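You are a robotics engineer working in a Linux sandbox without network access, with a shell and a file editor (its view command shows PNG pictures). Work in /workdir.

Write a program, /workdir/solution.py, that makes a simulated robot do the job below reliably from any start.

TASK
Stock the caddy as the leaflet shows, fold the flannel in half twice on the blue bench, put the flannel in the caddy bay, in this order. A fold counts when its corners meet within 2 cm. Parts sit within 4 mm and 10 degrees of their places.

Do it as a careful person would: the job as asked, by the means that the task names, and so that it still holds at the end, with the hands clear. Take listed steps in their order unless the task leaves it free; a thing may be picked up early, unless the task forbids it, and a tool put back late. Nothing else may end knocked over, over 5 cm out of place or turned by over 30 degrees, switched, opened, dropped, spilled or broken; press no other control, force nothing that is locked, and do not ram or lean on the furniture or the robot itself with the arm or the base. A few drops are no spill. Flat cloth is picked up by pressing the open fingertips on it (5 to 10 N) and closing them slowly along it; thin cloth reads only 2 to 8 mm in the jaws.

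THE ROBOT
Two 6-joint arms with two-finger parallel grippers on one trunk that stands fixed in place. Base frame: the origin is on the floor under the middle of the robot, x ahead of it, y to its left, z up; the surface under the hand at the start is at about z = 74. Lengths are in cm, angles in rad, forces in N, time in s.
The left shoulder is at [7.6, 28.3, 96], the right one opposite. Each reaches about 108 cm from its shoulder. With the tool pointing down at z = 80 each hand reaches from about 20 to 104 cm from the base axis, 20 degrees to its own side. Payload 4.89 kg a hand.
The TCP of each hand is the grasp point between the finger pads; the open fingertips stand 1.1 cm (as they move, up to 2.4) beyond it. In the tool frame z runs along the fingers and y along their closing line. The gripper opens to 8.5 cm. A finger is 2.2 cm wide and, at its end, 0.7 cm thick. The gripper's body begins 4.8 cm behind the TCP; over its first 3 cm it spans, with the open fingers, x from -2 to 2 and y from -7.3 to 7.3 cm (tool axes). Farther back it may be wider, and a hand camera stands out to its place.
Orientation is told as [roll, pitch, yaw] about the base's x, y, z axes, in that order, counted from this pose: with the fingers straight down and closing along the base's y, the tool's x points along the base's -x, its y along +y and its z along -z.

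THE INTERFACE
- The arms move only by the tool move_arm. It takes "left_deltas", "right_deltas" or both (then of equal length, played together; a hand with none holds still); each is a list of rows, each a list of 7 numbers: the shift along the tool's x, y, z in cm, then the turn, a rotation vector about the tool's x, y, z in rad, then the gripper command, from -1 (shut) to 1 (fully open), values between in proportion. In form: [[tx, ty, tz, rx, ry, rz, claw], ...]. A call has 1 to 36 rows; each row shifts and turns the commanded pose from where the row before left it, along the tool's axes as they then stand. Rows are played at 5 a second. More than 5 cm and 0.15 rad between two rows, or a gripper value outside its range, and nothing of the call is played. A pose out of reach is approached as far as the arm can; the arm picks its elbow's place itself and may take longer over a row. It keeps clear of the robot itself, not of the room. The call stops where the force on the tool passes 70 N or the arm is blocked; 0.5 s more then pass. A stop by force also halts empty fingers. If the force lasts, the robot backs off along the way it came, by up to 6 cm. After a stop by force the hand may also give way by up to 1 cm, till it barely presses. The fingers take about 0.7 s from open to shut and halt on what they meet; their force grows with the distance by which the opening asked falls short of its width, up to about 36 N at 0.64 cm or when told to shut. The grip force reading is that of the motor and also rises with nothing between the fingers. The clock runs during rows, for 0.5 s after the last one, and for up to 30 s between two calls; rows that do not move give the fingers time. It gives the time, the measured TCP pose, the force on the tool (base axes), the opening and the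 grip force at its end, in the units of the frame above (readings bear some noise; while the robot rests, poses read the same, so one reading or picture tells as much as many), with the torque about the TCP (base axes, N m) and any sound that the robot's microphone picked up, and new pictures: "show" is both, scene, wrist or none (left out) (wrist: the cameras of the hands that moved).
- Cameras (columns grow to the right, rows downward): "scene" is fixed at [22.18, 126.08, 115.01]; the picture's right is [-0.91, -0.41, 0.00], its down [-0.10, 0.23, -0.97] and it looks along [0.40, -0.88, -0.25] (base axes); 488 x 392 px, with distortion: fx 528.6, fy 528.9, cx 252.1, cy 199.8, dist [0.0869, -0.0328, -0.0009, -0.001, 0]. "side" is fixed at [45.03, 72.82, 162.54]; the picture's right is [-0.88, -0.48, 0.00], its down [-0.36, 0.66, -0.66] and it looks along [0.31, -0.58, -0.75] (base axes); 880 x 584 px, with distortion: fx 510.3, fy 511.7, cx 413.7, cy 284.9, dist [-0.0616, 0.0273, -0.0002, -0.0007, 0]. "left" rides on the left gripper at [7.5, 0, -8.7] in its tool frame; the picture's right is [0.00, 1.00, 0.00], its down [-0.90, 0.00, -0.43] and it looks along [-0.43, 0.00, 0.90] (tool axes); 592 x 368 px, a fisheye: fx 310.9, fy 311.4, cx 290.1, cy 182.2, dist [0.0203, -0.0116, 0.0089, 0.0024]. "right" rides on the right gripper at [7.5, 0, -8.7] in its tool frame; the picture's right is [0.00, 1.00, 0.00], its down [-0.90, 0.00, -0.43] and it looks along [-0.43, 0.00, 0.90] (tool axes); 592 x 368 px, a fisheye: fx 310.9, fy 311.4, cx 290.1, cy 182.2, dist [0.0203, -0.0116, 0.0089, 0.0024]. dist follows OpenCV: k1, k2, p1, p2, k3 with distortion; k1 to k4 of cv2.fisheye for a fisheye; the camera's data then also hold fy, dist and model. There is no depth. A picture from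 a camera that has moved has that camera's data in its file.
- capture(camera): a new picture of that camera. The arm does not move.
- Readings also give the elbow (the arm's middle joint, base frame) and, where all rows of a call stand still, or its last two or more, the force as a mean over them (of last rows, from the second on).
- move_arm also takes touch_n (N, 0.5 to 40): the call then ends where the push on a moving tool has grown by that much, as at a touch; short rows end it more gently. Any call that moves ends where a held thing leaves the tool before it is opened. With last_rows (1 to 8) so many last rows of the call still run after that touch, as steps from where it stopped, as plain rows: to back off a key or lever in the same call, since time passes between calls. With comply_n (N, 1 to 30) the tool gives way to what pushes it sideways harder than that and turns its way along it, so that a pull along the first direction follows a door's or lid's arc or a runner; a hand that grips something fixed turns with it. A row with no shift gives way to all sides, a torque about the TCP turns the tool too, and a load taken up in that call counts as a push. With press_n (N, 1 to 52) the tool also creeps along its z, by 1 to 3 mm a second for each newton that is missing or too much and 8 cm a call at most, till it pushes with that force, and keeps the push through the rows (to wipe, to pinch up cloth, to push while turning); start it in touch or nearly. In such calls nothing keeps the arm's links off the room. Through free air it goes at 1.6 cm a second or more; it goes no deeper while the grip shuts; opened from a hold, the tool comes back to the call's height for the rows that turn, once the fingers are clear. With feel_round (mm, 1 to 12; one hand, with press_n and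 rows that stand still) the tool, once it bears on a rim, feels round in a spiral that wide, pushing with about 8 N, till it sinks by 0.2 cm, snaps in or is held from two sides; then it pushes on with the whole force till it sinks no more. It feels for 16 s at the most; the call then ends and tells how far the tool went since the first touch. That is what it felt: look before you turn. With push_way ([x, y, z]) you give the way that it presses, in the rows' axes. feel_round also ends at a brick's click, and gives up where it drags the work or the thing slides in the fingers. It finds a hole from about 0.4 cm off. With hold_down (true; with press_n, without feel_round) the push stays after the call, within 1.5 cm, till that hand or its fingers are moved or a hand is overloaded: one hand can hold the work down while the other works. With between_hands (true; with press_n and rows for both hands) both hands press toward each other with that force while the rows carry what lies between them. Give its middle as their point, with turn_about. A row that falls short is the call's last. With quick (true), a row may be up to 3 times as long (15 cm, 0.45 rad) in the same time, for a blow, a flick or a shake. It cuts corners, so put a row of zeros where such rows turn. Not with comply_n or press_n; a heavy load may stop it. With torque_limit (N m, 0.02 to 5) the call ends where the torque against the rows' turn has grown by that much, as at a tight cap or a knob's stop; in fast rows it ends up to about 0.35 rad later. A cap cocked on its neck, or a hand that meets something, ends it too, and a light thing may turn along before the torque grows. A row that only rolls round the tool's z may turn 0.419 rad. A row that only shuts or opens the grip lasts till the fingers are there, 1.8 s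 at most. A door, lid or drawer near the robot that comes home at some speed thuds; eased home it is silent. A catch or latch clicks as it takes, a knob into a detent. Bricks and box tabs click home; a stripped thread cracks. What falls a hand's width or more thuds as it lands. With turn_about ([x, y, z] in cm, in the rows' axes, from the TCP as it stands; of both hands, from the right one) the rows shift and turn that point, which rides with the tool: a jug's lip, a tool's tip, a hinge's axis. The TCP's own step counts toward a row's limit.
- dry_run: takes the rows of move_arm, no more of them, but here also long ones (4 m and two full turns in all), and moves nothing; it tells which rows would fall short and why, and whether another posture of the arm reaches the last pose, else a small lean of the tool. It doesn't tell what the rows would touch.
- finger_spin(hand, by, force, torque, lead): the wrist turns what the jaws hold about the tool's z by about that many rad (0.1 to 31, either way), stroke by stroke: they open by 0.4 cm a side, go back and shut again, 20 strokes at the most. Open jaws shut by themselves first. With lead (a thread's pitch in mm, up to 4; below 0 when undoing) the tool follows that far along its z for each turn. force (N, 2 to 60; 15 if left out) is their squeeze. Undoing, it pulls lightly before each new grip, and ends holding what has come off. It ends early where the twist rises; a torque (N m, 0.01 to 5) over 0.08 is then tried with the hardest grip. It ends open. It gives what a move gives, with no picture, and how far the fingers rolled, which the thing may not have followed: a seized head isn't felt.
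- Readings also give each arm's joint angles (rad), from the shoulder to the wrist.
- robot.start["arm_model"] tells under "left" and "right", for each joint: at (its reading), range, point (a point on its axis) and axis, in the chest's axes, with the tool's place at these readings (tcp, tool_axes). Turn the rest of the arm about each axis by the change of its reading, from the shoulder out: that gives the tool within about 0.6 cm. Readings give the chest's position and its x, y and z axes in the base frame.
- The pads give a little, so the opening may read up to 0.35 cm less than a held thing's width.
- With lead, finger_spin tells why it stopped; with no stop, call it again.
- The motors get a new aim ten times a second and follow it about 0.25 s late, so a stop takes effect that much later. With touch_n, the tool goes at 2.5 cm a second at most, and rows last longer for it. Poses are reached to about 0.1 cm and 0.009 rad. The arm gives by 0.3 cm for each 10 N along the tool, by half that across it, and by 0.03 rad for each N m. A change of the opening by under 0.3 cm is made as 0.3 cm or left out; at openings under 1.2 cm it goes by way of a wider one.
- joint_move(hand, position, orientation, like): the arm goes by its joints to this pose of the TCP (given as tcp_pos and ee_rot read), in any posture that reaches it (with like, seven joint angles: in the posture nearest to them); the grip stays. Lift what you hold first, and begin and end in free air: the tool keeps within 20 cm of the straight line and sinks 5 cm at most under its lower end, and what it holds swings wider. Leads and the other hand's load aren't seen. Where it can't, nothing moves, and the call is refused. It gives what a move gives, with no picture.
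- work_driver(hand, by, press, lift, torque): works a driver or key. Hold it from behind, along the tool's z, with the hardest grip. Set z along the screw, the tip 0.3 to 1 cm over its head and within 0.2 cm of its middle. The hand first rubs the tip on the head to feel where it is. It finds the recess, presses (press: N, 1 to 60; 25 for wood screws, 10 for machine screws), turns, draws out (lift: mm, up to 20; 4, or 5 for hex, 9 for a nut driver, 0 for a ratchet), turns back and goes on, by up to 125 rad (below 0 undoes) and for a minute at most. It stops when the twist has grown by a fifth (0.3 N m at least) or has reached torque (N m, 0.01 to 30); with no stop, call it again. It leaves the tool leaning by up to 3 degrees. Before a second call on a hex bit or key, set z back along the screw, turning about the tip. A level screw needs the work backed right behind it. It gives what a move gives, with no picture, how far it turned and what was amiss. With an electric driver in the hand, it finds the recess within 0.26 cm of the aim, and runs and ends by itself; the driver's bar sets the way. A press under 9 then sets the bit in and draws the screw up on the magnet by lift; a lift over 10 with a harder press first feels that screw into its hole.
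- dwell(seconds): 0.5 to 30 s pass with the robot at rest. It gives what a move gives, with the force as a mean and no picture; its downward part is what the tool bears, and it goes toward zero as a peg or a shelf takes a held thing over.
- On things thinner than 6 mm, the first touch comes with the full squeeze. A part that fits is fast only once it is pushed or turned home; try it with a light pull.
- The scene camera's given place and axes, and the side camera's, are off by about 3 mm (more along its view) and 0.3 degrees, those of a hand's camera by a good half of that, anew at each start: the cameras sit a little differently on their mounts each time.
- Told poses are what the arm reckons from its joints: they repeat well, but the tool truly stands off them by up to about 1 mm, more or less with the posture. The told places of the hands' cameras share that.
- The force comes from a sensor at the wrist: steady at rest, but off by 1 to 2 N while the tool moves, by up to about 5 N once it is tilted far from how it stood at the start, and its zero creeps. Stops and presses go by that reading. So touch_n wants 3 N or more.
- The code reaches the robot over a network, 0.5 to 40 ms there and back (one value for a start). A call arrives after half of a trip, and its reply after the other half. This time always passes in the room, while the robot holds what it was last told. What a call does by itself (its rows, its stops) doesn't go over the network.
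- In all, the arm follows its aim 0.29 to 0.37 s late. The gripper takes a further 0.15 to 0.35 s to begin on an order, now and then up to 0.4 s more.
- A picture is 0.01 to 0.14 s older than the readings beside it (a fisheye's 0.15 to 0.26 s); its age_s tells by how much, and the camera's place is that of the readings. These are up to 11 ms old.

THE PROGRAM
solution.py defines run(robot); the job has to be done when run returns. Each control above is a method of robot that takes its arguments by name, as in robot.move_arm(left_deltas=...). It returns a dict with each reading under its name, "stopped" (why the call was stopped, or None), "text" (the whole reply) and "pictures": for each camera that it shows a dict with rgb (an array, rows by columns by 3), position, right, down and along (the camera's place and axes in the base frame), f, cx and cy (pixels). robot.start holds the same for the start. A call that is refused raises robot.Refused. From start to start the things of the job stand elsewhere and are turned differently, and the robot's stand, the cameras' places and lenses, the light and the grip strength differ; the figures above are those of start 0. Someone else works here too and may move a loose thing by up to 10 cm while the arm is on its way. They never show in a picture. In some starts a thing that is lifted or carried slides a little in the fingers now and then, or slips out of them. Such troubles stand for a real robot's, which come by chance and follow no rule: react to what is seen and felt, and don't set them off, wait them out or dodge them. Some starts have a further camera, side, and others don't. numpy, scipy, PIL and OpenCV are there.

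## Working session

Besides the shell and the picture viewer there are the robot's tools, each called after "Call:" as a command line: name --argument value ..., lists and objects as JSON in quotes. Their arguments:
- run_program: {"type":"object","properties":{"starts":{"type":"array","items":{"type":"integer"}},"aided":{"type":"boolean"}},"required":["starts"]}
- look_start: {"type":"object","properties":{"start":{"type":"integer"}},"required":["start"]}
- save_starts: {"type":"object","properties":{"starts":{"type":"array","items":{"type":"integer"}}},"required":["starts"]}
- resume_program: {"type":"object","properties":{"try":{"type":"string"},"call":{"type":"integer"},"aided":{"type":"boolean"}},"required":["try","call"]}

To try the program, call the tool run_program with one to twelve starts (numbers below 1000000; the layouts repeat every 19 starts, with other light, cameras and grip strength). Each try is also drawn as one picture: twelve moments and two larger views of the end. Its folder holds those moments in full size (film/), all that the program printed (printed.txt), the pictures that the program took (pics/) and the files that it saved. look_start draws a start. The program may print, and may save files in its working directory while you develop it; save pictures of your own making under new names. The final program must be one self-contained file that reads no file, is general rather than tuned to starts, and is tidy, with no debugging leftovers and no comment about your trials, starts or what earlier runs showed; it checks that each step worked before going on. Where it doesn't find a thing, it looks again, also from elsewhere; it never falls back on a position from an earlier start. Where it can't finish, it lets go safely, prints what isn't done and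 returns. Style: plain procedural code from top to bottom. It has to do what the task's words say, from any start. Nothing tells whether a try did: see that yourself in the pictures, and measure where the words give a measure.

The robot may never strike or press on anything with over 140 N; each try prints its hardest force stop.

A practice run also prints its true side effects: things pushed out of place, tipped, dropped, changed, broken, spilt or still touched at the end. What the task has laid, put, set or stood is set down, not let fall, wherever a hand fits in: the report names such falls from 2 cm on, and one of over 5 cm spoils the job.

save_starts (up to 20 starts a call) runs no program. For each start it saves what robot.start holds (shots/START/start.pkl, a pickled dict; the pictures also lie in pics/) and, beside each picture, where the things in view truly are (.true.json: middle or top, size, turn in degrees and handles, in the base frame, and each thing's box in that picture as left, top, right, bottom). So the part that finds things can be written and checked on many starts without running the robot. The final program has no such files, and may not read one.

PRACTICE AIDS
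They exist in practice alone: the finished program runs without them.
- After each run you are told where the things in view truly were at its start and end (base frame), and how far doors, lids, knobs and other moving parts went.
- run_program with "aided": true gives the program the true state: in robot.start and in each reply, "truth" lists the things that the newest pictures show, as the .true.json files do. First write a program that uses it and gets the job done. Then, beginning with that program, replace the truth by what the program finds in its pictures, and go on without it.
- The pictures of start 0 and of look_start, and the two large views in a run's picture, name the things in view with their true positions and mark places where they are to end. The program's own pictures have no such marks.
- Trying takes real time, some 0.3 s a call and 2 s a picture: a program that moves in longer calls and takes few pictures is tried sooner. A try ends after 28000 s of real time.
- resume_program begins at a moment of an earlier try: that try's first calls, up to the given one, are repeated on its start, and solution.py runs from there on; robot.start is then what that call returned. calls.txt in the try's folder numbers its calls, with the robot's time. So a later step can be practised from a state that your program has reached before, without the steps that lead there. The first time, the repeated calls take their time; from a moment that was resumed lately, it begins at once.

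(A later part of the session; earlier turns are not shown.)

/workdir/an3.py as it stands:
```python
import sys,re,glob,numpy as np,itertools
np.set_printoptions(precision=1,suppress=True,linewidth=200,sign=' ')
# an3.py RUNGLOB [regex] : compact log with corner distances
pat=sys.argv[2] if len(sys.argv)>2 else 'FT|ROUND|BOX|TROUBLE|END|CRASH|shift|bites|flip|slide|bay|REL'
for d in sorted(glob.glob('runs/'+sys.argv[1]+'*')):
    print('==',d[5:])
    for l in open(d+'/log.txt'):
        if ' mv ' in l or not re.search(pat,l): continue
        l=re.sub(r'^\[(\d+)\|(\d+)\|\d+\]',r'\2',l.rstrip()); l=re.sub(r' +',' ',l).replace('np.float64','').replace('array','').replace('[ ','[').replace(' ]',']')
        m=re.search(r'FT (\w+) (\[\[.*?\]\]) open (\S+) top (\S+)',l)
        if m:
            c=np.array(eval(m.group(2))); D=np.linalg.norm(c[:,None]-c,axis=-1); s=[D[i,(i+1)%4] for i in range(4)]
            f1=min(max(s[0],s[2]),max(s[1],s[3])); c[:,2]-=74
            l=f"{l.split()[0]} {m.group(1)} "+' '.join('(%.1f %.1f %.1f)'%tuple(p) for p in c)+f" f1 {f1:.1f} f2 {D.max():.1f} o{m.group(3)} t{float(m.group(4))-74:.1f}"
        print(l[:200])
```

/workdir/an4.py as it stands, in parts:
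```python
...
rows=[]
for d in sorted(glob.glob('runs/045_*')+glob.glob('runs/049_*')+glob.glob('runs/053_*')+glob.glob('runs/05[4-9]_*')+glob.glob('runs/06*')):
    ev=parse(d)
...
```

```bash
cd /workdir; for s in 117 118 119 120 121 122 123 124; do python3 an3.py 054_start$s "FT (END|curls)|TROUBLE|GAVEUP|PLAN|CRASH" | cut -c1-170; done; sed -i "s/glob.glob('runs\/045_\*')+glob.glob('runs\/049_\*')+glob.glob('runs\/053_\*')+//" an4.py; python3 an4.py
```

```text
== 054_start117
80 TROUBLE the brush is not where it was
319 curls (63.2 -15.4 0.1) (92.7 -16.6 0.1) (94.4 16.4 1.1) (65.4 17.8 0.1) f1 29.5 f2 44.6 o0.99 t1.2
319 PLAN -1.5 [0.15 0.21 0.25 0.37] [1. -0.06 -0.06 -1.] 2.12 0.0
319 PLAN 5.12 [0.37 0.25 0.21 0.15] [1. -0.06 0.06 1.] -0.12 0.3
501 END (78.2 -30.3 1.6) (79.3 -31.1 0.6) (77.9 -30.8 1.9) (78.1 -30.4 1.8) f1 1.7 f2 1.9 o0.27 t2.1
== 054_start118
28 TROUBLE the jar slipped out of the fingers
139 TROUBLE the eraser is not where it was
370 curls (55.8 14.7 0.7) (83.7 15.9 1.7) (87.5 -15.9 0.5) (58.2 -18.4 0.1) f1 29.4 f2 44.1 o0.97 t1.7
370 PLAN -1.27 [-0.25 0.33 0.39 0.62] [1. 0.08 0.08 -1.] 2.28 0.0
370 PLAN -1.2 [0.62 0.39 0.33 -0.25] [1. 0.08 -0.08 1.] 1.9 0.0
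553 END (68.8 -24.3 0.9) (68.3 -24.9 0.7) (69.7 -25.0 0.6) (70.3 -25.1 0.7) f1 0.8 f2 2.0 o0.27 t2.3
== 054_start119
338 curls (82.7 -15.1 0.8) (54.2 -11.9 1.5) (57.3 20.7 1.2) (84.2 16.5 1.2) f1 28.7 f2 43.9 o0.99 t1.5
338 PLAN 17.19 [0.2 0.45 0.42 2.27] [1. -0.1 -0.1 -1.] -1.09 1.27
338 PLAN 19.21 [2.27 0.42 0.45 0.2] [1. -0.1 0.1 1.] 0.59 1.27
372 curls (84.1 -13.6 0.1) (85.2 13.5 0.2) (52.0 16.6 0.1) (52.4 -11.2 0.1) f1 27.8 f2 44.1 o0.96 t1.3
372 PLAN 7.41 [0.47 1.42 0.32 0.72] [1. -0.03 -0.03 -1.] -0.8 0.3
372 PLAN 6.85 [0.72 0.32 1.42 0.47] [1. -0.03 0.03 1.] 0.22 0.3
407 curls (55.6 16.8 1.0) (84.4 16.5 1.4) (84.2 -16.7 0.5) (55.9 -15.9 1.7) f1 28.8 f2 44.1 o0.99 t1.7
407 PLAN -0.83 [0.55 1.06 0.22 0.2] [1. -0.02 -0.02 -1.] 1.79 0.0
407 PLAN 6.07 [0.2 0.22 1.06 0.55] [1. -0.02 0.02 1.] -0.29 0.3
598 curls (52.3 -9.3 1.3) (56.6 19.0 1.2) (88.9 14.5 1.8) (84.7 -12.5 1.9) f1 28.6 f2 43.7 o0.97 t2.2
598 PLAN -1.43 [0.49 -0.28 0.35 -0.08] [0.99 -0.15 -0.15 -0.99] 3.35 0.0
598 PLAN -1.44 [-0.08 0.35 -0.28 0.49] [0.99 -0.15 0.15 0.99] 2.0 0.0
781 END (68.5 -25.1 1.8) (68.1 -25.1 0.7) (68.2 -25.0 0.6) (69.3 -24.9 1.6) f1 0.8 f2 1.5 o0.27 t2.2
== 054_start120
134 TROUBLE the white dauber slipped out of the fingers
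218 TROUBLE the red dauber slipped out of the fingers
339 TROUBLE the flannel slipped out of the fingers
405 curls (65.5 -21.8 0.1) (93.9 -17.7 0.1) (92.4 13.4 1.0) (63.3 11.6 0.1) f1 29.2 f2 44.3 o0.99 t1.7
405 PLAN 6.27 [1.14 0.19 0.31 0.35] [1. 0.07 0.07 -1.] 1.22 0.14
405 PLAN 5.37 [0.35 0.31 0.19 1.14] [1. 0.07 -0.07 1.] 1.64 0.14
439 curls (92.9 -16.1 0.6) (64.1 -16.1 1.7) (62.9 16.7 0.1) (90.7 17.0 1.7) f1 28.8 f2 44.5 o0.98 t1.7
439 PLAN -0.5 [0.15 0.74 0.36 0.88] [1. 0.02 0.02 -1.] 2.06 0.0
439 PLAN 0.69 [0.88 0.36 0.74 0.15] [1. 0.02 -0.02 1.] 0.64 0.0
638 END (74.7 -35.6 0.6) (75.0 -35.8 0.8) (73.0 -35.5 0.6) (72.7 -35.9 0.6) f1 0.5 f2 2.3 o0.27 t2.4
== 054_start121
22 TROUBLE the jar is not where it was
41 TROUBLE the jar slipped out of the fingers
344 curls (68.4 -20.4 0.1) (97.4 -15.9 0.1) (92.5 16.4 0.1) (63.3 12.6 0.1) f1 29.4 f2 44.4 o0.99 t0.9
344 PLAN 4.98 [0.27 0.38 0.31 0.41] [0.99 0.14 0.14 -0.99] 0.03 0.3
344 PLAN -0.63 [0.41 0.31 0.38 0.27] [0.99 0.14 -0.14 0.99] 0.65 0.0
466 TROUBLE the flannel slipped out of the fingers
538 curls (95.6 -14.1 0.4) (94.7 14.3 0.1) (61.0 13.5 0.1) (62.0 -15.3 0.1) f1 28.8 f2 44.3 o1.0 t1.2
538 PLAN 5.75 [0.6 0.7 0.25 0.69] [1. 0.04 0.04 -1.] -0.03 0.3
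538 PLAN 0.2 [0.69 0.25 0.7 0.6] [1. 0.04 -0.04 1.] 0.61 0.0
720 END (79.0 -35.1 1.8) (79.2 -35.3 0.6) (79.2 -35.2 1.1) (78.4 -35.4 1.0) f1 1.0 f2 1.2 o0.26 t2.9
== 054_start122
360 curls (65.3 -15.8 0.7) (94.6 -15.2 0.7) (93.8 13.8 0.1) (64.9 17.2 0.3) f1 29.3 f2 44.0 o0.95 t1.7
360 PLAN 4.81 [0.25 0.32 0.18 0.24] [1. 0.01 0.01 -1.] 0.19 0.3
360 PLAN -1.04 [0.24 0.18 0.32 0.25] [1. 0.01 -0.01 1.] 1.04 0.0
539 END (77.9 -35.2 1.5) (78.4 -34.6 1.5) (79.3 -36.0 0.6) (79.1 -36.2 0.7) f1 0.8 f2 1.9 o0.27 t2.5
== 054_start123
22 TROUBLE the jar is not where it was
307 curls (89.6 16.2 0.9) (60.4 16.9 0.1) (60.1 -16.3 0.1) (88.9 -16.6 1.5) f1 29.2 f2 44.0 o0.98 t1.5
307 PLAN -1.37 [0.11 0.36 0.18 0.17] [1. -0.02 -0.02 -1.] 1.37 0.0
307 PLAN -1.5 [0.17 0.18 0.36 0.11] [1. -0.02 0.02 1.] 2.52 0.0
427 curls (88.4 13.5 0.8) (87.3 -13.4 1.8) (54.6 -14.8 0.1) (55.4 14.5 0.1) f1 29.3 f2 44.1 o0.98 t1.8
427 PLAN -0.58 [0.56 -0.1 0.59 0.5] [1. -0.02 -0.02 -1.] 0.91 0.0
427 PLAN -1.22 [0.5 0.59 -0.1 0.56] [1. -0.02 0.02 1.] 2.07 0.0
609 END (73.3 -30.0 0.6) (74.0 -30.0 1.3) (73.0 -30.3 1.5) (73.6 -30.0 1.3) f1 1.0 f2 1.1 o0.25 t1.9
== 054_start124
48 TROUBLE the jar slipped out of the fingers
66 TROUBLE the jar slipped out of the fingers
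110 TROUBLE the brush slipped out of the fingers
128 TROUBLE the brush slipped out of the fingers
145 TROUBLE the brush slipped out of the fingers
163 TROUBLE the brush slipped out of the fingers
183 TROUBLE the brush slipped out of the fingers
545 curls (97.4 -17.0 0.1) (68.1 -14.2 0.5) (71.9 18.8 0.6) (101.0 15.8 1.2) f1 29.4 f2 44.5 o1.0 t1.3
545 PLAN -1.02 [0.7 0.08 0.28 0.05] [0.99 -0.11 -0.11 -0.99] 2.4 0.0
545 PLAN 5.83 [0.05 0.28 0.08 0.7] [0.99 -0.11 0.11 0.99] -0.47 0.3
738 END (83.7 -30.7 0.6) (83.8 -30.5 0.7) (83.1 -29.9 1.1) (82.5 -30.7 0.9) f1 1.0 f2 1.3 o0.27 t2.2
054_start117  flat z [ 0.1  0.1  0.1  1.1] | f1 [ 0.1  0.2 -0.7 -1.0] sw [ 0.1  0.1 -0.6 -0.6] z [ 0.1  0.4  1.7  0.4]
      w1 [ 0.0  0.1 -0.1 -0.1] w2 [ 0.0  0.1  0.1 -0.2] z [ 0.1  0.3  0.4  1.2] 1.1 | sw w1 [-0.1  0.0 -0.1  0.1] w2 [-0.1  0.1  0.1 -0.1] z [ 0.1  0.2  0.4  0.8] 0.7 0.8
054_start118  flat z [ 0.5  0.1  0.7  1.7] | f1 [-0.6  0.1 -0.4  0.4] sw [-0.5  0.3 -0.4  0.4] z [ 0.1  0.4  0.3  0.3]
      w1 [ 0.4 -0.2 -0.4  0.1] w2 [ 0.2  0.2  0.3 -0.7] z [ 0.1  0.5  0.7  0.7] 1.1 | sw w1 [-0.6 -1.0  0.2  1.4] w2 [-0.5 -0.5  0.8  0.2] z [ 0.1  0.2  0.6  0.1] 2.5 2.4
054_start119  flat z [ 0.5  1.7  1.0  1.4] | f1 [-0.7 -1.7  0.2 -0.1] sw [ 0.4 -0.8  5.3 -3.1] z [ 0.5  0.3  0.1  0.9]
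      w1 [  3.5   3.9   2.8 -10.1] w2 [ 3.1  2.6  1.1 -6.7] z [ 0.3  0.1  2.3  2.3] 16.9 | sw w1 [ -9.6 -18.0  10.0  17.7] w2 [-16.1  11.0   4.2   0.8] z [ 0.1  0.1  1.4  0.1] 37.2 43.7
054_start120  flat z [ 0.6  1.7  0.1  1.7] | f1 [-0.1 -1.1  0.0 -0.2] sw [-0.3 -0.5 -0.1 -0.1] z [ 0.1  0.3  1.6  1.7]
      w1 [-0.1 -0.4  0.1  0.4] w2 [ 0.4  0.2 -0.1 -0.6] z [ 0.1  0.3  0.1  0.1] 1.1 | sw w1 [-1.0 -1.2  0.9  1.4] w2 [-0.1 -0.3  0.3  0.1] z [ 0.1  0.3  0.1  0.1] 2.6 2.5
054_start121  flat z [ 0.1  0.1  0.1  0.1] | f1 [-0.8 -0.3 -0.3 -0.7] sw [-0.8 -0.1 -0.3 -0.7] z [ 0.1  1.8  1.4  0.1]
      w1 [ 0.1 -0.0  0.1 -0.1] w2 [ 0.1  0.2  0.1 -0.2] z [ 0.1  0.8  1.0  2.3] 2.2 | sw w1 [-1.6 -1.5  1.4  1.8] w2 [-0.8 -0.7  0.8  0.8] z [ 0.1  0.2  0.1  1.0] 3.9 3.5
054_start122  flat z [ 0.1  0.3  0.7  0.7] | f1 [ 0.1  0.5  0.2 -0.3] sw [ 0.1  0.5  0.2 -0.1] z [ 0.1  0.2  0.3  0.1]
      w1 [ 0.1  0.1 -0.2 -0.0] w2 [-0.4 -0.1  0.7 -0.2] z [ 0.1  0.3  0.9  0.8] 1.4 | sw w1 [-0.7 -0.7  0.3  1.1] w2 [-0.8 -0.5  1.0  0.5] z [ 0.1  0.2  0.4  0.5] 2.3 2.2
054_start123  flat z [ 0.8  0.1  0.1  1.8] | f1 [-0.4 -0.5  0.4  0.7] sw [ 0.0 -0.2  0.3  0.6] z [ 0.1  1.7  1.0  0.7]
      w1 [-0.0  0.3 -0.0 -0.2] w2 [ 0.0 -0.2  0.6 -0.6] z [ 0.1  0.8  1.1  1.0] 1.2 | sw w1 [-0.1  0.2 -0.1  0.1] w2 [ 0.0 -0.2  0.6 -0.4] z [ 0.1  0.6  0.8  0.9] 1.0 1.1
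054_start124  flat z [ 0.1  0.5  0.6  1.2] | f1 [ 0.1  0.2  0.1 -0.6] sw [ 0.1  0.2  0.5 -0.4] z [ 0.1  0.2  1.3  0.5]
      w1 [-0.1 -0.0  0.2 -0.0] w2 [-0.3 -0.1  0.4  0.0] z [ 0.1  0.2  0.6  0.8] 0.9 | sw w1 [-0.4 -0.3  0.4  0.5] w2 [-0.6 -0.4  0.5  0.5] z [ 0.1  0.3  0.2  0.4] 1.5 1.5
median f1 [ 0.05 -0.00  0.05 -0.25] sd [ 0.37  0.40  1.81  1.07]
sw  w1 [-0.65 -0.85  0.33  1.24] [ 3.00  5.77  3.20  5.58] w2 [-0.58 -0.35  0.67  0.35] [ 5.17  3.78  1.24  0.38] z [ 0.10  0.20  0.40  0.45]
raw w1 [ 0.05  0.04  0.03 -0.05] [ 1.13  1.29  0.94  3.33] w2 [ 0.05  0.13  0.35 -0.40] [ 1.04  0.85  0.36  2.12] z [ 0.10  0.30  0.80  0.90]
```

```bash
cd /workdir; python3 an3.py 054_start117 "FT (overview|gripped|raised|hung|laid|opened|stroked|inbay)" | tail -11 | cut -c1-150;  python3 an3.py 054_start119 "FT (overview|stroked|ironing|ironed)|IRON|ROUND|BOX" | awk '$1>420 && $1<520' | cut -c1-150; python3 an3.py 054_start123 "FT (overview|stroked|ironing|ironed)|IRON|ROUND|BOX|SPREAD" | awk '$1>300 && $1<430' | cut -c1-150
```

```text
423 overview (90.7 9.3 0.3) (90.6 9.2 0.1) (90.4 9.1 1.2) (90.7 9.1 0.4) f1 0.9 f2 1.1 o0.26 t1.5
434 overview (90.9 9.5 0.2) (90.7 9.4 0.1) (90.7 9.6 0.8) (90.9 9.4 0.4) f1 0.5 f2 0.7 o0.27 t1.6
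445 overview (62.5 2.5 0.2) (62.7 2.5 0.1) (62.5 2.2 0.8) (62.6 2.6 0.4) f1 0.6 f2 0.8 o0.27 t1.5
456 overview (56.6 2.3 -1.2) (57.4 2.2 -1.8) (56.3 2.0 -0.1) (56.7 2.3 -1.0) f1 1.0 f2 2.0 o0.27 t1.5
464 gripped (57.2 2.2 3.2) (58.8 2.2 1.5) (57.1 1.9 3.8) (57.1 2.2 3.6) f1 2.3 f2 2.9 o0.26 t3.8
466 raised (72.1 2.3 27.8) (72.7 2.3 25.5) (72.2 2.0 28.2) (72.1 2.3 28.1) f1 2.4 f2 2.8 o0.09 t28.2
468 hung (94.2 -45.9 28.5) (94.7 -46.3 26.2) (94.0 -46.3 28.9) (94.2 -46.0 28.7) f1 2.4 f2 2.8 o0.1 t28.9
471 laid (80.4 -32.0 5.1) (81.0 -32.7 3.0) (80.1 -32.4 5.6) (80.3 -32.1 5.4) f1 2.3 f2 2.8 o0.25 t5.6
473 opened (79.7 -31.7 4.6) (80.5 -32.3 2.5) (79.5 -32.2 5.2) (79.6 -31.8 4.8) f1 2.3 f2 2.9 o0.25 t5.2
475 stroked (78.2 -30.3 1.6) (79.3 -31.1 0.6) (77.8 -30.7 1.8) (78.1 -30.4 1.7) f1 1.7 f2 2.0 o0.27 t2.0
479 inbay (78.2 -30.3 1.6) (79.3 -31.1 0.6) (77.9 -30.8 1.9) (78.1 -30.4 1.8) f1 1.7 f2 1.9 o0.27 t2.1
439 stroked (76.5 16.6 1.0) (76.3 16.7 0.9) (75.9 -16.7 0.6) (75.2 -15.0 0.2) f1 1.9 f2 33.4 o0.49 t2.1
444 overview (76.5 16.6 1.0) (76.3 16.7 0.9) (75.9 -16.8 0.5) (75.2 -15.1 0.4) f1 1.8 f2 33.5 o0.49 t2.1
444 ROUND 10 folds 1 share 0.5 stale 0
444 BOX 1 [69.16 -0.16 -0.01 14.41 33.48] ragged 0.27 [0.22 0.15 0.11 0.65] False
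447 IRON right [76.27 -16.93] 0.6 0.29
449 ironing (77.2 14.2 0.7) (77.0 14.4 0.6) (78.7 -19.2 0.1) (79.1 -19.0 0.1) f1 0.4 f2 33.6 o0.5 t2.1
452 ironed (82.4 10.7 0.1) (77.1 13.8 0.9) (79.1 -19.2 0.5) (79.5 -18.5 0.3) f1 6.2 f2 33.1 o0.52 t2.3
455 IRON left [76.47 16.48] 0.1 0.15
457 ironing (82.4 10.7 0.1) (77.1 13.8 0.9) (79.1 -19.2 0.5) (79.5 -18.4 0.3) f1 6.2 f2 33.1 o0.52 t2.4
460 ironed (82.4 10.7 0.1) (77.1 13.8 0.9) (79.1 -19.2 0.5) (79.5 -18.4 0.3) f1 6.2 f2 33.1 o0.52 t2.4
463 overview (82.4 10.7 0.1) (77.1 13.8 0.9) (79.1 -19.2 0.5) (79.5 -18.4 0.3) f1 6.2 f2 33.1 o0.52 t2.4
463 ROUND 11 folds 1 share 0.51 stale 0
463 BOX 1 [72.93 -3.31 -0.05 15.19 33.01] ragged 0.97 [0.51 0.39 1.95 1.09] False
474 overview (55.5 6.0 0.1) (52.6 0.6 0.7) (85.9 3.7 0.5) (85.1 4.2 0.3) f1 6.2 f2 33.4 o0.52 t2.3
474 ROUND 12 folds 1 share 0.52 stale 0
474 BOX 1 [69.93 -3. -0.01 33.47 15.04] ragged 0.97 [1.68 0.47 0.8 0.01] False
485 overview (49.2 5.9 0.0) (47.7 0.4 -2.7) (79.8 3.7 0.5) (79.0 4.1 0.3) f1 6.3 f2 32.4 o0.52 t2.3
485 ROUND 13 folds 1 share 0.52 stale 0
485 BOX 1 [63.85 -3.32 -0.06 33.12 15.69] ragged 1.46 [0.75 -0.76 0.89 0.67] True
506 stroked (77.5 2.8 2.3) (69.9 -9.9 2.4) (79.5 3.5 0.3) (79.0 3.9 0.1) f1 14.8 f2 16.7 o0.28 t2.4
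511 overview (77.5 2.8 2.3) (69.7 -10.0 2.3) (79.5 3.5 0.3) (79.0 3.9 0.1) f1 15.0 f2 16.9 o0.29 t2.7
511 ROUND 14 folds 2 share 0.28 stale 0
511 BOX 2 [71.75 -4.32 -0.06 16.6 15.87] ragged 0.74 [0.44 0.05 0.91 1.47] False
303 overview (89.6 16.2 0.9) (60.4 16.9 0.1) (60.1 -16.3 0.1) (88.9 -16.6 1.5) f1 29.2 f2 44.0 o0.98 t1.5
303 ROUND 2 folds 0 share 1.02 stale 0
303 BOX 0 [75.02 0.14 -0.02 29.56 33.06] ragged 0.29 [0.18 0.36 0.17 0.11] False
318 overview (81.4 16.4 0.9) (54.8 14.9 0.2) (52.8 -16.7 -1.2) (81.2 -16.6 1.5) f1 28.5 f2 43.8 o0.96 t1.5
318 ROUND 3 folds 0 share 0.99 stale 0
318 BOX 0 [67.16 0. -0.01 29.24 33.02] ragged 0.57 [0.61 0.3 0.06 0.34] True
339 stroked (80.9 16.9 0.4) (79.4 15.0 1.7) (82.0 -16.6 0.9) (81.8 -16.5 0.7) f1 2.7 f2 33.5 o0.49 t2.3
344 overview (80.8 16.9 0.6) (79.4 15.2 1.8) (82.0 -16.6 0.9) (81.8 -16.5 0.7) f1 2.5 f2 33.5 o0.49 t2.3
344 ROUND 4 folds 1 share 0.5 stale 0
344 BOX 1 [75.03 0.08 -0. 14.39 33.55] ragged 0.23 [0.25 0.17 0.51 0.05] False
347 IRON left [81.76 16.78] 0.5 0.24
349 ironing (82.8 18.8 0.1) (83.2 18.3 1.8) (83.6 -14.4 0.7) (82.4 -14.7 0.4) f1 1.8 f2 33.5 o0.52 t2.1
352 ironed (83.3 19.0 0.4) (82.3 21.0 1.0) (90.1 -9.1 0.2) (82.3 -14.1 1.1) f1 9.3 f2 35.1 o0.53 t3.7
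355 IRON right [82.24 -16.75] 0.1 0.03
357 ironing (83.3 19.0 0.4) (81.7 20.9 1.1) (90.1 -9.1 0.2) (82.3 -14.1 1.1) f1 9.3 f2 35.0 o0.53 t3.7
360 ironed (83.3 19.0 0.4) (81.7 20.9 1.1) (90.1 -9.1 0.2) (82.3 -14.1 1.1) f1 9.3 f2 35.0 o0.53 t3.7
363 overview (83.3 19.0 0.4) (81.7 20.9 1.1) (90.1 -9.1 0.2) (82.3 -14.1 1.1) f1 9.3 f2 35.0 o0.53 t3.7
363 ROUND 5 folds 1 share 0.52 stale 0
363 BOX 1 [79.04 3.04 0.09 15.56 33.78] ragged 1.78 [0.35 0.48 1.37 2.71] False
363 SPREAD None
404 overview (77.5 21.9 0.3) (63.7 -1.8 0.1) (87.4 -10.9 0.1) (65.3 4.0 0.1) f1 25.4 f2 34.3 o0.52 t4.0
404 ROUND 6 folds 0 share 0.52 stale 0
404 BOX 0 [81.65 2.98 -0.58 25.55 28.36] ragged 7.21 [0.02 0.87 12.57 0.47] False
404 SPREAD ((19.6), np.True_, ([3.9, 4.]))
423 overview (88.4 13.5 0.8) (87.3 -13.4 1.8) (54.6 -14.8 0.1) (55.4 14.5 0.1) f1 29.3 f2 44.1 o0.98 t1.8
423 ROUND 7 folds 0 share 1.03 stale 0
423 BOX 0 [71.37 0. -0.02 34.36 28.93] ragged 0.53 [0.6 -0.07 0.5 0.56] True
```

```bash
cd /workdir; for s in 118 119 120 121 122 123 124; do python3 an3.py 054_start$s "FT (overview|gripped|laid|opened|stroked|inbay)" | tail -7 | cut -c1-150 | grep -v "^==" | tail -6; echo; done; python3 an3.py 054_start124 "TROUBLE|held|grip |insert|set down" | head -50 | cut -c1-150
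```

```text
507 overview (46.5 1.8 0.2) (46.2 0.8 -0.3) (48.0 1.6 -0.1) (48.3 1.9 0.1) f1 1.2 f2 2.4 o0.29 t2.0
515 gripped (47.2 1.7 3.5) (46.7 0.5 3.8) (48.4 1.7 2.1) (48.5 1.9 2.1) f1 1.3 f2 2.8 o0.27 t3.8
522 laid (71.0 -26.0 5.2) (69.9 -26.6 5.7) (71.7 -26.4 3.5) (71.9 -26.3 3.6) f1 1.3 f2 2.9 o0.26 t5.7
524 opened (70.6 -25.8 4.9) (69.4 -26.3 5.1) (71.0 -26.0 3.3) (71.3 -25.9 3.2) f1 1.3 f2 2.7 o0.27 t5.1
526 stroked (68.8 -24.3 1.0) (68.3 -24.9 0.8) (69.7 -25.0 0.6) (70.3 -25.1 0.7) f1 0.8 f2 2.0 o0.27 t2.3
530 inbay (68.8 -24.3 0.9) (68.3 -24.9 0.7) (69.7 -25.0 0.6) (70.3 -25.1 0.7) f1 0.8 f2 2.0 o0.27 t2.3

735 overview (46.3 2.9 1.1) (46.4 2.8 -0.8) (46.4 2.8 -1.0) (46.5 3.7 0.9) f1 0.8 f2 2.1 o0.27 t1.9
743 gripped (47.0 3.0 3.6) (47.0 2.9 3.5) (47.0 2.9 3.3) (46.9 4.0 3.9) f1 1.0 f2 1.3 o0.26 t3.9
750 laid (70.4 -27.1 5.3) (70.2 -27.2 5.3) (70.2 -27.2 5.0) (70.9 -26.6 5.5) f1 0.7 f2 1.0 o0.26 t5.5
752 opened (70.4 -26.7 5.1) (69.9 -26.6 4.9) (69.9 -26.6 4.6) (70.8 -26.1 4.9) f1 0.7 f2 1.1 o0.26 t5.1
754 stroked (68.4 -25.1 1.2) (68.1 -25.1 0.7) (68.2 -25.0 0.6) (69.2 -24.9 1.1) f1 0.8 f2 1.2 o0.27 t2.1
758 inbay (68.5 -25.1 1.8) (68.1 -25.1 0.7) (68.2 -25.0 0.6) (69.3 -24.9 1.6) f1 0.8 f2 1.5 o0.27 t2.2

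576 overview (53.6 0.0 0.0) (53.9 0.0 0.2) (52.3 -0.7 -0.8) (52.3 -1.1 -1.0) f1 0.4 f2 2.3 o0.28 t1.9
584 gripped (54.0 0.0 1.5) (54.0 0.0 1.6) (52.6 -1.0 3.0) (52.2 -1.6 3.6) f1 0.9 f2 3.2 o0.27 t3.6
591 laid (76.4 -36.5 2.8) (76.4 -36.5 2.9) (75.1 -36.6 4.7) (74.5 -36.9 5.4) f1 1.0 f2 3.2 o0.26 t5.4
593 opened (75.6 -36.2 2.8) (75.8 -36.3 2.8) (74.2 -36.4 4.5) (73.6 -36.7 4.7) f1 0.7 f2 2.9 o0.27 t4.7
595 stroked (74.7 -35.6 0.6) (75.0 -35.8 0.8) (73.0 -35.5 0.6) (72.7 -35.9 0.6) f1 0.5 f2 2.3 o0.27 t2.4
599 inbay (74.7 -35.6 0.6) (75.0 -35.8 0.8) (73.0 -35.5 0.6) (72.7 -35.9 0.6) f1 0.5 f2 2.3 o0.27 t2.4

675 overview (56.6 -1.3 0.9) (57.7 -1.3 -1.3) (57.0 -1.2 0.1) (56.6 -2.0 -0.3) f1 1.6 f2 2.5 o0.26 t2.4
683 gripped (57.2 -1.2 3.7) (57.9 -1.5 2.5) (57.6 -1.2 3.0) (57.2 -2.2 3.5) f1 1.0 f2 1.4 o0.25 t3.7
690 laid (80.7 -36.9 5.3) (80.8 -37.2 4.1) (80.8 -37.0 4.5) (80.0 -37.5 5.1) f1 0.9 f2 1.3 o0.24 t5.3
692 opened (80.7 -36.6 5.2) (80.4 -36.6 3.6) (80.6 -36.5 4.2) (79.7 -36.7 4.7) f1 1.1 f2 1.6 o0.25 t5.2
694 stroked (79.0 -35.1 1.8) (79.2 -35.3 0.6) (79.2 -35.2 1.1) (78.4 -35.4 1.0) f1 1.0 f2 1.2 o0.26 t2.9
698 inbay (79.0 -35.1 1.8) (79.2 -35.3 0.6) (79.2 -35.2 1.1) (78.4 -35.4 1.0) f1 1.0 f2 1.2 o0.26 t2.9

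497 overview (56.3 0.1 0.1) (56.1 1.1 0.3) (58.2 0.9 0.0) (58.1 0.7 0.1) f1 1.0 f2 2.1 o0.28 t1.9
505 gripped (57.3 0.1 3.5) (57.0 1.1 4.0) (58.7 0.9 1.7) (58.5 0.7 2.1) f1 1.2 f2 2.9 o0.27 t4.0
512 laid (79.6 -37.3 5.2) (80.2 -36.6 5.7) (80.9 -37.3 3.2) (80.7 -37.3 3.6) f1 1.0 f2 2.7 o0.26 t5.7
514 opened (79.2 -36.6 4.9) (79.9 -35.9 5.2) (80.2 -36.8 3.0) (80.1 -36.9 3.3) f1 1.0 f2 2.4 o0.27 t5.2
516 stroked (77.9 -35.2 1.5) (78.4 -34.6 1.5) (79.3 -36.0 0.6) (79.1 -36.2 0.7) f1 0.8 f2 1.9 o0.27 t2.5
520 inbay (77.9 -35.2 1.5) (78.4 -34.6 1.5) (79.3 -36.0 0.6) (79.1 -36.2 0.7) f1 0.8 f2 1.9 o0.27 t2.5

564 overview (52.0 2.4 -0.7) (52.0 2.8 0.3) (51.4 1.9 0.3) (51.8 2.7 0.2) f1 1.1 f2 1.3 o0.27 t1.5
572 gripped (52.5 2.4 3.1) (52.3 2.9 3.7) (52.2 2.0 3.7) (52.4 2.7 3.3) f1 0.8 f2 0.9 o0.26 t3.7
579 laid (75.5 -31.9 4.8) (75.8 -31.6 5.4) (75.0 -32.2 5.4) (75.7 -31.7 4.9) f1 1.0 f2 1.0 o0.24 t5.4
581 opened (75.0 -31.4 4.5) (75.3 -31.2 4.9) (74.6 -31.7 5.1) (75.2 -31.3 4.6) f1 0.9 f2 0.9 o0.24 t5.1
583 stroked (73.3 -30.0 0.6) (74.0 -30.0 1.3) (73.0 -30.3 1.4) (73.6 -30.0 1.2) f1 1.0 f2 1.0 o0.25 t1.9
587 inbay (73.3 -30.0 0.6) (74.0 -30.0 1.3) (73.0 -30.3 1.5) (73.6 -30.0 1.3) f1 1.0 f2 1.1 o0.25 t1.9

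693 overview (62.7 3.0 -0.3) (62.5 3.1 -0.2) (61.3 3.1 0.1) (61.4 2.2 -0.2) f1 1.0 f2 1.5 o0.27 t1.9
701 gripped (63.1 3.0 2.2) (62.9 3.1 2.6) (62.1 3.2 3.6) (61.9 2.2 3.9) f1 1.1 f2 2.2 o0.27 t3.9
708 laid (85.6 -32.1 3.7) (85.6 -32.0 4.1) (85.2 -31.7 5.3) (84.5 -32.3 5.6) f1 1.0 f2 2.2 o0.25 t5.6
710 opened (84.9 -31.6 3.5) (84.9 -31.7 3.8) (84.5 -31.3 4.9) (83.7 -31.9 5.0) f1 1.0 f2 1.9 o0.26 t5.0
712 stroked (83.7 -30.7 0.6) (83.8 -30.5 0.7) (83.1 -29.9 1.1) (82.5 -30.7 0.9) f1 1.0 f2 1.3 o0.27 t2.2
716 inbay (83.7 -30.7 0.6) (83.8 -30.5 0.7) (83.1 -29.9 1.1) (82.5 -30.7 0.9) f1 1.0 f2 1.3 o0.27 t2.2

== 054_start124
20 grip 1.89 [0.26 0. 0.] [76.23 26.56 76.6] 4.4 2.0 [0. 0. 1.]
31 held 4.41 [0.02 -0. 2.53]
34 set down at [73.5 -2.5] [-0.08 -0.01 -0.01] [0.26 0. 0.] -0.05
39 grip 3.09 [0.26 0. 0.] [73.29 -2.51 76.6] 4.4 2.0 True
47 held 4.41 [-0.02 -0. 2.52]
48 TROUBLE the jar slipped out of the fingers
55 grip 1.89 [0.12 0. 0.] [77.93 -21.79 75.4] 4.4 2.0 [-1. 0. 0.]
66 TROUBLE the jar slipped out of the fingers
73 grip 2.99 [-0.52 0. 0.] [71.15 -22.95 76.6] 4.4 2.0 True
81 held 4.35 [0.01 -0. 2.52]
91 insert jar [0. 0.] sunk 1.49
99 grip 2.24 [1.24 0. 0.] [93.42 41.97 76.7] 2.4 2.0 [0. 0. 1.]
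110 TROUBLE the brush slipped out of the fingers
117 grip 2.23 [1.31 0. 0.] [88.12 43.85 76.7] 2.4 2.0 [0. 0. 1.]
127 held 2.28 [-0.03 -0. 3.21]
128 TROUBLE the brush slipped out of the fingers
134 grip 3.07 [0.03 0. 0.] [74.02 -1.42 76.7] 2.4 2.0 True
145 TROUBLE the brush slipped out of the fingers
151 grip 2.4 [0.23 0. 0.] [73.13 -2.37 76.7] 2.4 2.0 [0. 0. 1.]
162 held 2.28 [-0.13 -0. 3.25]
163 TROUBLE the brush slipped out of the fingers
171 grip 3.56 [0.43 0.54 0.25] [70.24 -7.89 74.87] 3.8 2.0 [1. 0. -0.]
182 held 3.8 [-2.35 0. 3.41]
183 TROUBLE the brush slipped out of the fingers
192 grip 3.4 [-1.1 0.27 -0.54] [81.8 -6.15 74.87] 3.8 2.0 [-1. 0. 0.]
200 held 3.8 [-2.36 -0. 3.37]
203 set down at [73.25 -2.25] [0.06 -0.03 -0.19] [-1.1 -0.44 0.87] 1.48
207 grip 3.56 [0.48 0.53 0.28] [72.81 -2.51 80.84] 2.4 2.0 [0. 0. 1.]
218 held 2.6 [0.72 -0. 4.8]
221 set down at [73. -13.25] [0.03 -0.01 -0.03] [1.57 -0. -0.97] -0.53
225 grip 2.89 [1.6 0. 0.] [72.93 -13.21 76.7] 2.4 2.0 True
236 held 2.28 [-0.01 0. 3.2]
243 insert brush [0. 0.] sunk -0.08
246 insert brush [-0. 0.16] sunk -0.08
253 insert brush [0. -0.16] sunk -0.1
260 insert brush [-0.14 0.08] sunk -0.08
267 insert brush [0.14 0.08] sunk 1.59
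274 grip 3.05 [-0.11 0. 0.] [87.81 -5.6 76.2] 4.8 2.0 True
285 held 4.6 [0.07 0. 2.77]
295 insert eraser [0. 0.] sunk 1.81
303 grip 2.39 [0.26 0. 0.] [74.06 34.48 77.9] 2.4 2.0 [0. 0. 1.]
313 held 2.39 [0. -0. 3.39]
316 set down at [73.5 -2.5] [0.02 -0.02 0.02] [0.25 0. 0.] -0.05
321 grip 3.09 [0.26 0. 0.] [73.47 -2.58 77.9] 2.4 2.0 True
332 held 2.39 [-0.03 -0. 3.45]
342 insert white dauber [0. 0.] sunk 1.9
350 grip 2.39 [0.26 0. 0.] [75.12 41.61 77.9] 2.4 2.0 [0. 0. 1.]
361 held 2.39 [-0.03 -0. 3.3]
364 set down at [73.5 -2.5] [0.07 -0.01 0.] [0.02 0. 0.] -0.05
```

```bash
cd /workdir && wc -l src/*.py && cat src/i_main.py && cat build.py && cat b.sh
```

```text
   406 src/a_core.py
   108 src/b_caddy.py
   156 src/c_parts.py
   410 src/d_stock.py
   206 src/e_flannel.py
   250 src/f_handle.py
   195 src/g_spread.py
   459 src/h_fold.py
    99 src/i_main.py
  2289 total


# ---------------------------------------------------------------- the job

def overhangs(box):
    return all(OVERHANG - 0.9 < overhang(corner_of(box, signs)) < OVERHANG + 0.8 for signs in CORNERS[:2])


def fold_step(points, box, job):
    """Does the next step with a flannel that lies flat or neatly folded. Tells whether there was one."""
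    if job["rough"] is None:
        corners = [(way, *corner_toward(points, box, way)) for way in CORNERS @ frame(box[2])]
        if any(blunt > 3.0 for *_, blunt in corners):
            return False
        job["rough"] = [way for way, xy, _, blunt in corners if blunt > ROUGH and overhang(xy) < 0.0]
    if job["rough"]:
        for way in job["rough"]:
            sweep_corner(*corner_toward(points, box, way))
        job["rough"] = []
        return True
    if job["ways"] is None:
        job["ways"], excess = plan_folds(points, box)
        if excess > 0.2 * job["attempt"]:
            return False
    ways, folds = np.array([heading(facing(box, way)[2]) for way in job["ways"]]), job["folds"]
    if folds == 2:
        box = facing(box, ways.sum(0) @ frame(-0.75 * math.pi))
        if abs(box[2] - state["front"][1] - math.pi / 4) < 0.3 and abs(overhang(corner_of(box, CORNERS[0])) - CORNER_OVERHANG) < 0.8:
            job["fallen"] = True
            put_in_bay(points, box)
            centre_in_bay()
            job["folds"] = 3
            return True
        turn = berth_corner(box)
    elif overhangs(facing(box, ways[folds])):
        flip(points, facing(box, ways[folds]), [hand for hand in HANDS if folds == 0 or SIDE[hand] * ways[0] @ LEFT > 0])
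        job.update(folds=folds + 1, rough=[ways[0] + ways[1], ways[0] - ways[1]][:2 - folds])
        return True
    else:
        turn = berth_side(facing(box, ways[folds]), folds)
    job["ways"] = ways @ frame(turn or 0.0)
    return turn is not None


def fold_and_stow():
    """Looks at the flannel, does the next step that its state calls for, and so on until it lies folded in the bay."""
    job = {"folds": 0, "ways": None, "rough": None, "fallen": False, "widest": 0.0, "stale": 0, "attempt": 0}
    job.update(state.get("job", {}))  #DEV
    mishaps = 0
    for _ in range(60):
        if _ >= state.get("rounds", 60): break  #DEV
        try:
            if job["fallen"]:
                fetch_back()
            job["fallen"] = True
            points, real = overview()
            job["fallen"] = False
            state["job"] = job; keep("round")  #DEV
            share = cv2.contourArea(points.astype(np.float32)) / (SHORT_SIDE * LONG_SIDE)
            log("ROUND", _, "folds", job["folds"], "share", round(share, 2), "stale", job["stale"])  #DEV
            box = neat_box(points, job["folds"], 1.3)
            if box is None or not fold_step(points, box, job):
                stale = 0 if share > job["widest"] + 0.06 or job["ways"] is not None else job["stale"] + 1
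                afresh = job["folds"] > 0 or share < 0.35 or stale > 1
                job.update(widest=0.0 if afresh else max(job["widest"], share), stale=0 if afresh else stale,
                           attempt=job["attempt"] + (job["ways"] is not None), folds=0, ways=None, rough=None)
                spread(points, real, afresh)
            if job["folds"] == 3:
                return
        except Trouble as trouble:
            log("TROUBLE", trouble); ft("trouble", True)  #DEV
            lower_flannel()
            mishaps += 1
            if mishaps > 20:
                raise
    raise Trouble("the flannel is not folded")


def attempt(what, *steps):
    """Does these steps and tells whether they worked. Where one fails, lets go safely and prints what is not done."""
    try:
        for step in steps:
            step()
    except Exception as trouble:
        print(f"Not done: {what} ({trouble}).")
        import traceback; log("GAVEUP", trouble, traceback.format_exc())  #DEV
        let_go_safely()
        return False
    return True


def run(robot):
    begin(robot)
    if attempt("stocking the caddy, folding the flannel and putting it in the bay", stock_caddy):
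        home = state["block"]
        attempt("folding the flannel and putting it in the bay", clear_block, find_flannel, find_front, fold_and_stow)
        attempt("putting the daubers' block back", lambda: shift_block(home["middle"][:2], home["yaw"]))
    park(*HANDS)
    ft("END", True)  #DEV
import sys,glob
def build(extra=None,final=False):
    t=''.join(open(f).read() for f in sorted(glob.glob('/workdir/src/*.py')))
    if extra: t+='\n\n'+open(extra).read()
    if final: t=''.join(l for l in t.splitlines(True) if '#DEV' not in l)
    return t
if __name__=='__main__':
    a=sys.argv[1] if len(sys.argv)>1 else None
    t=build(None if a in(None,'final') else a,a=='final'); compile(t,'solution.py','exec'); open('/workdir/solution.py','w').write(t)
#!/bin/bash
cd /workdir; cat "$@" > dev/_x.py; python3 build.py dev/_x.py
```

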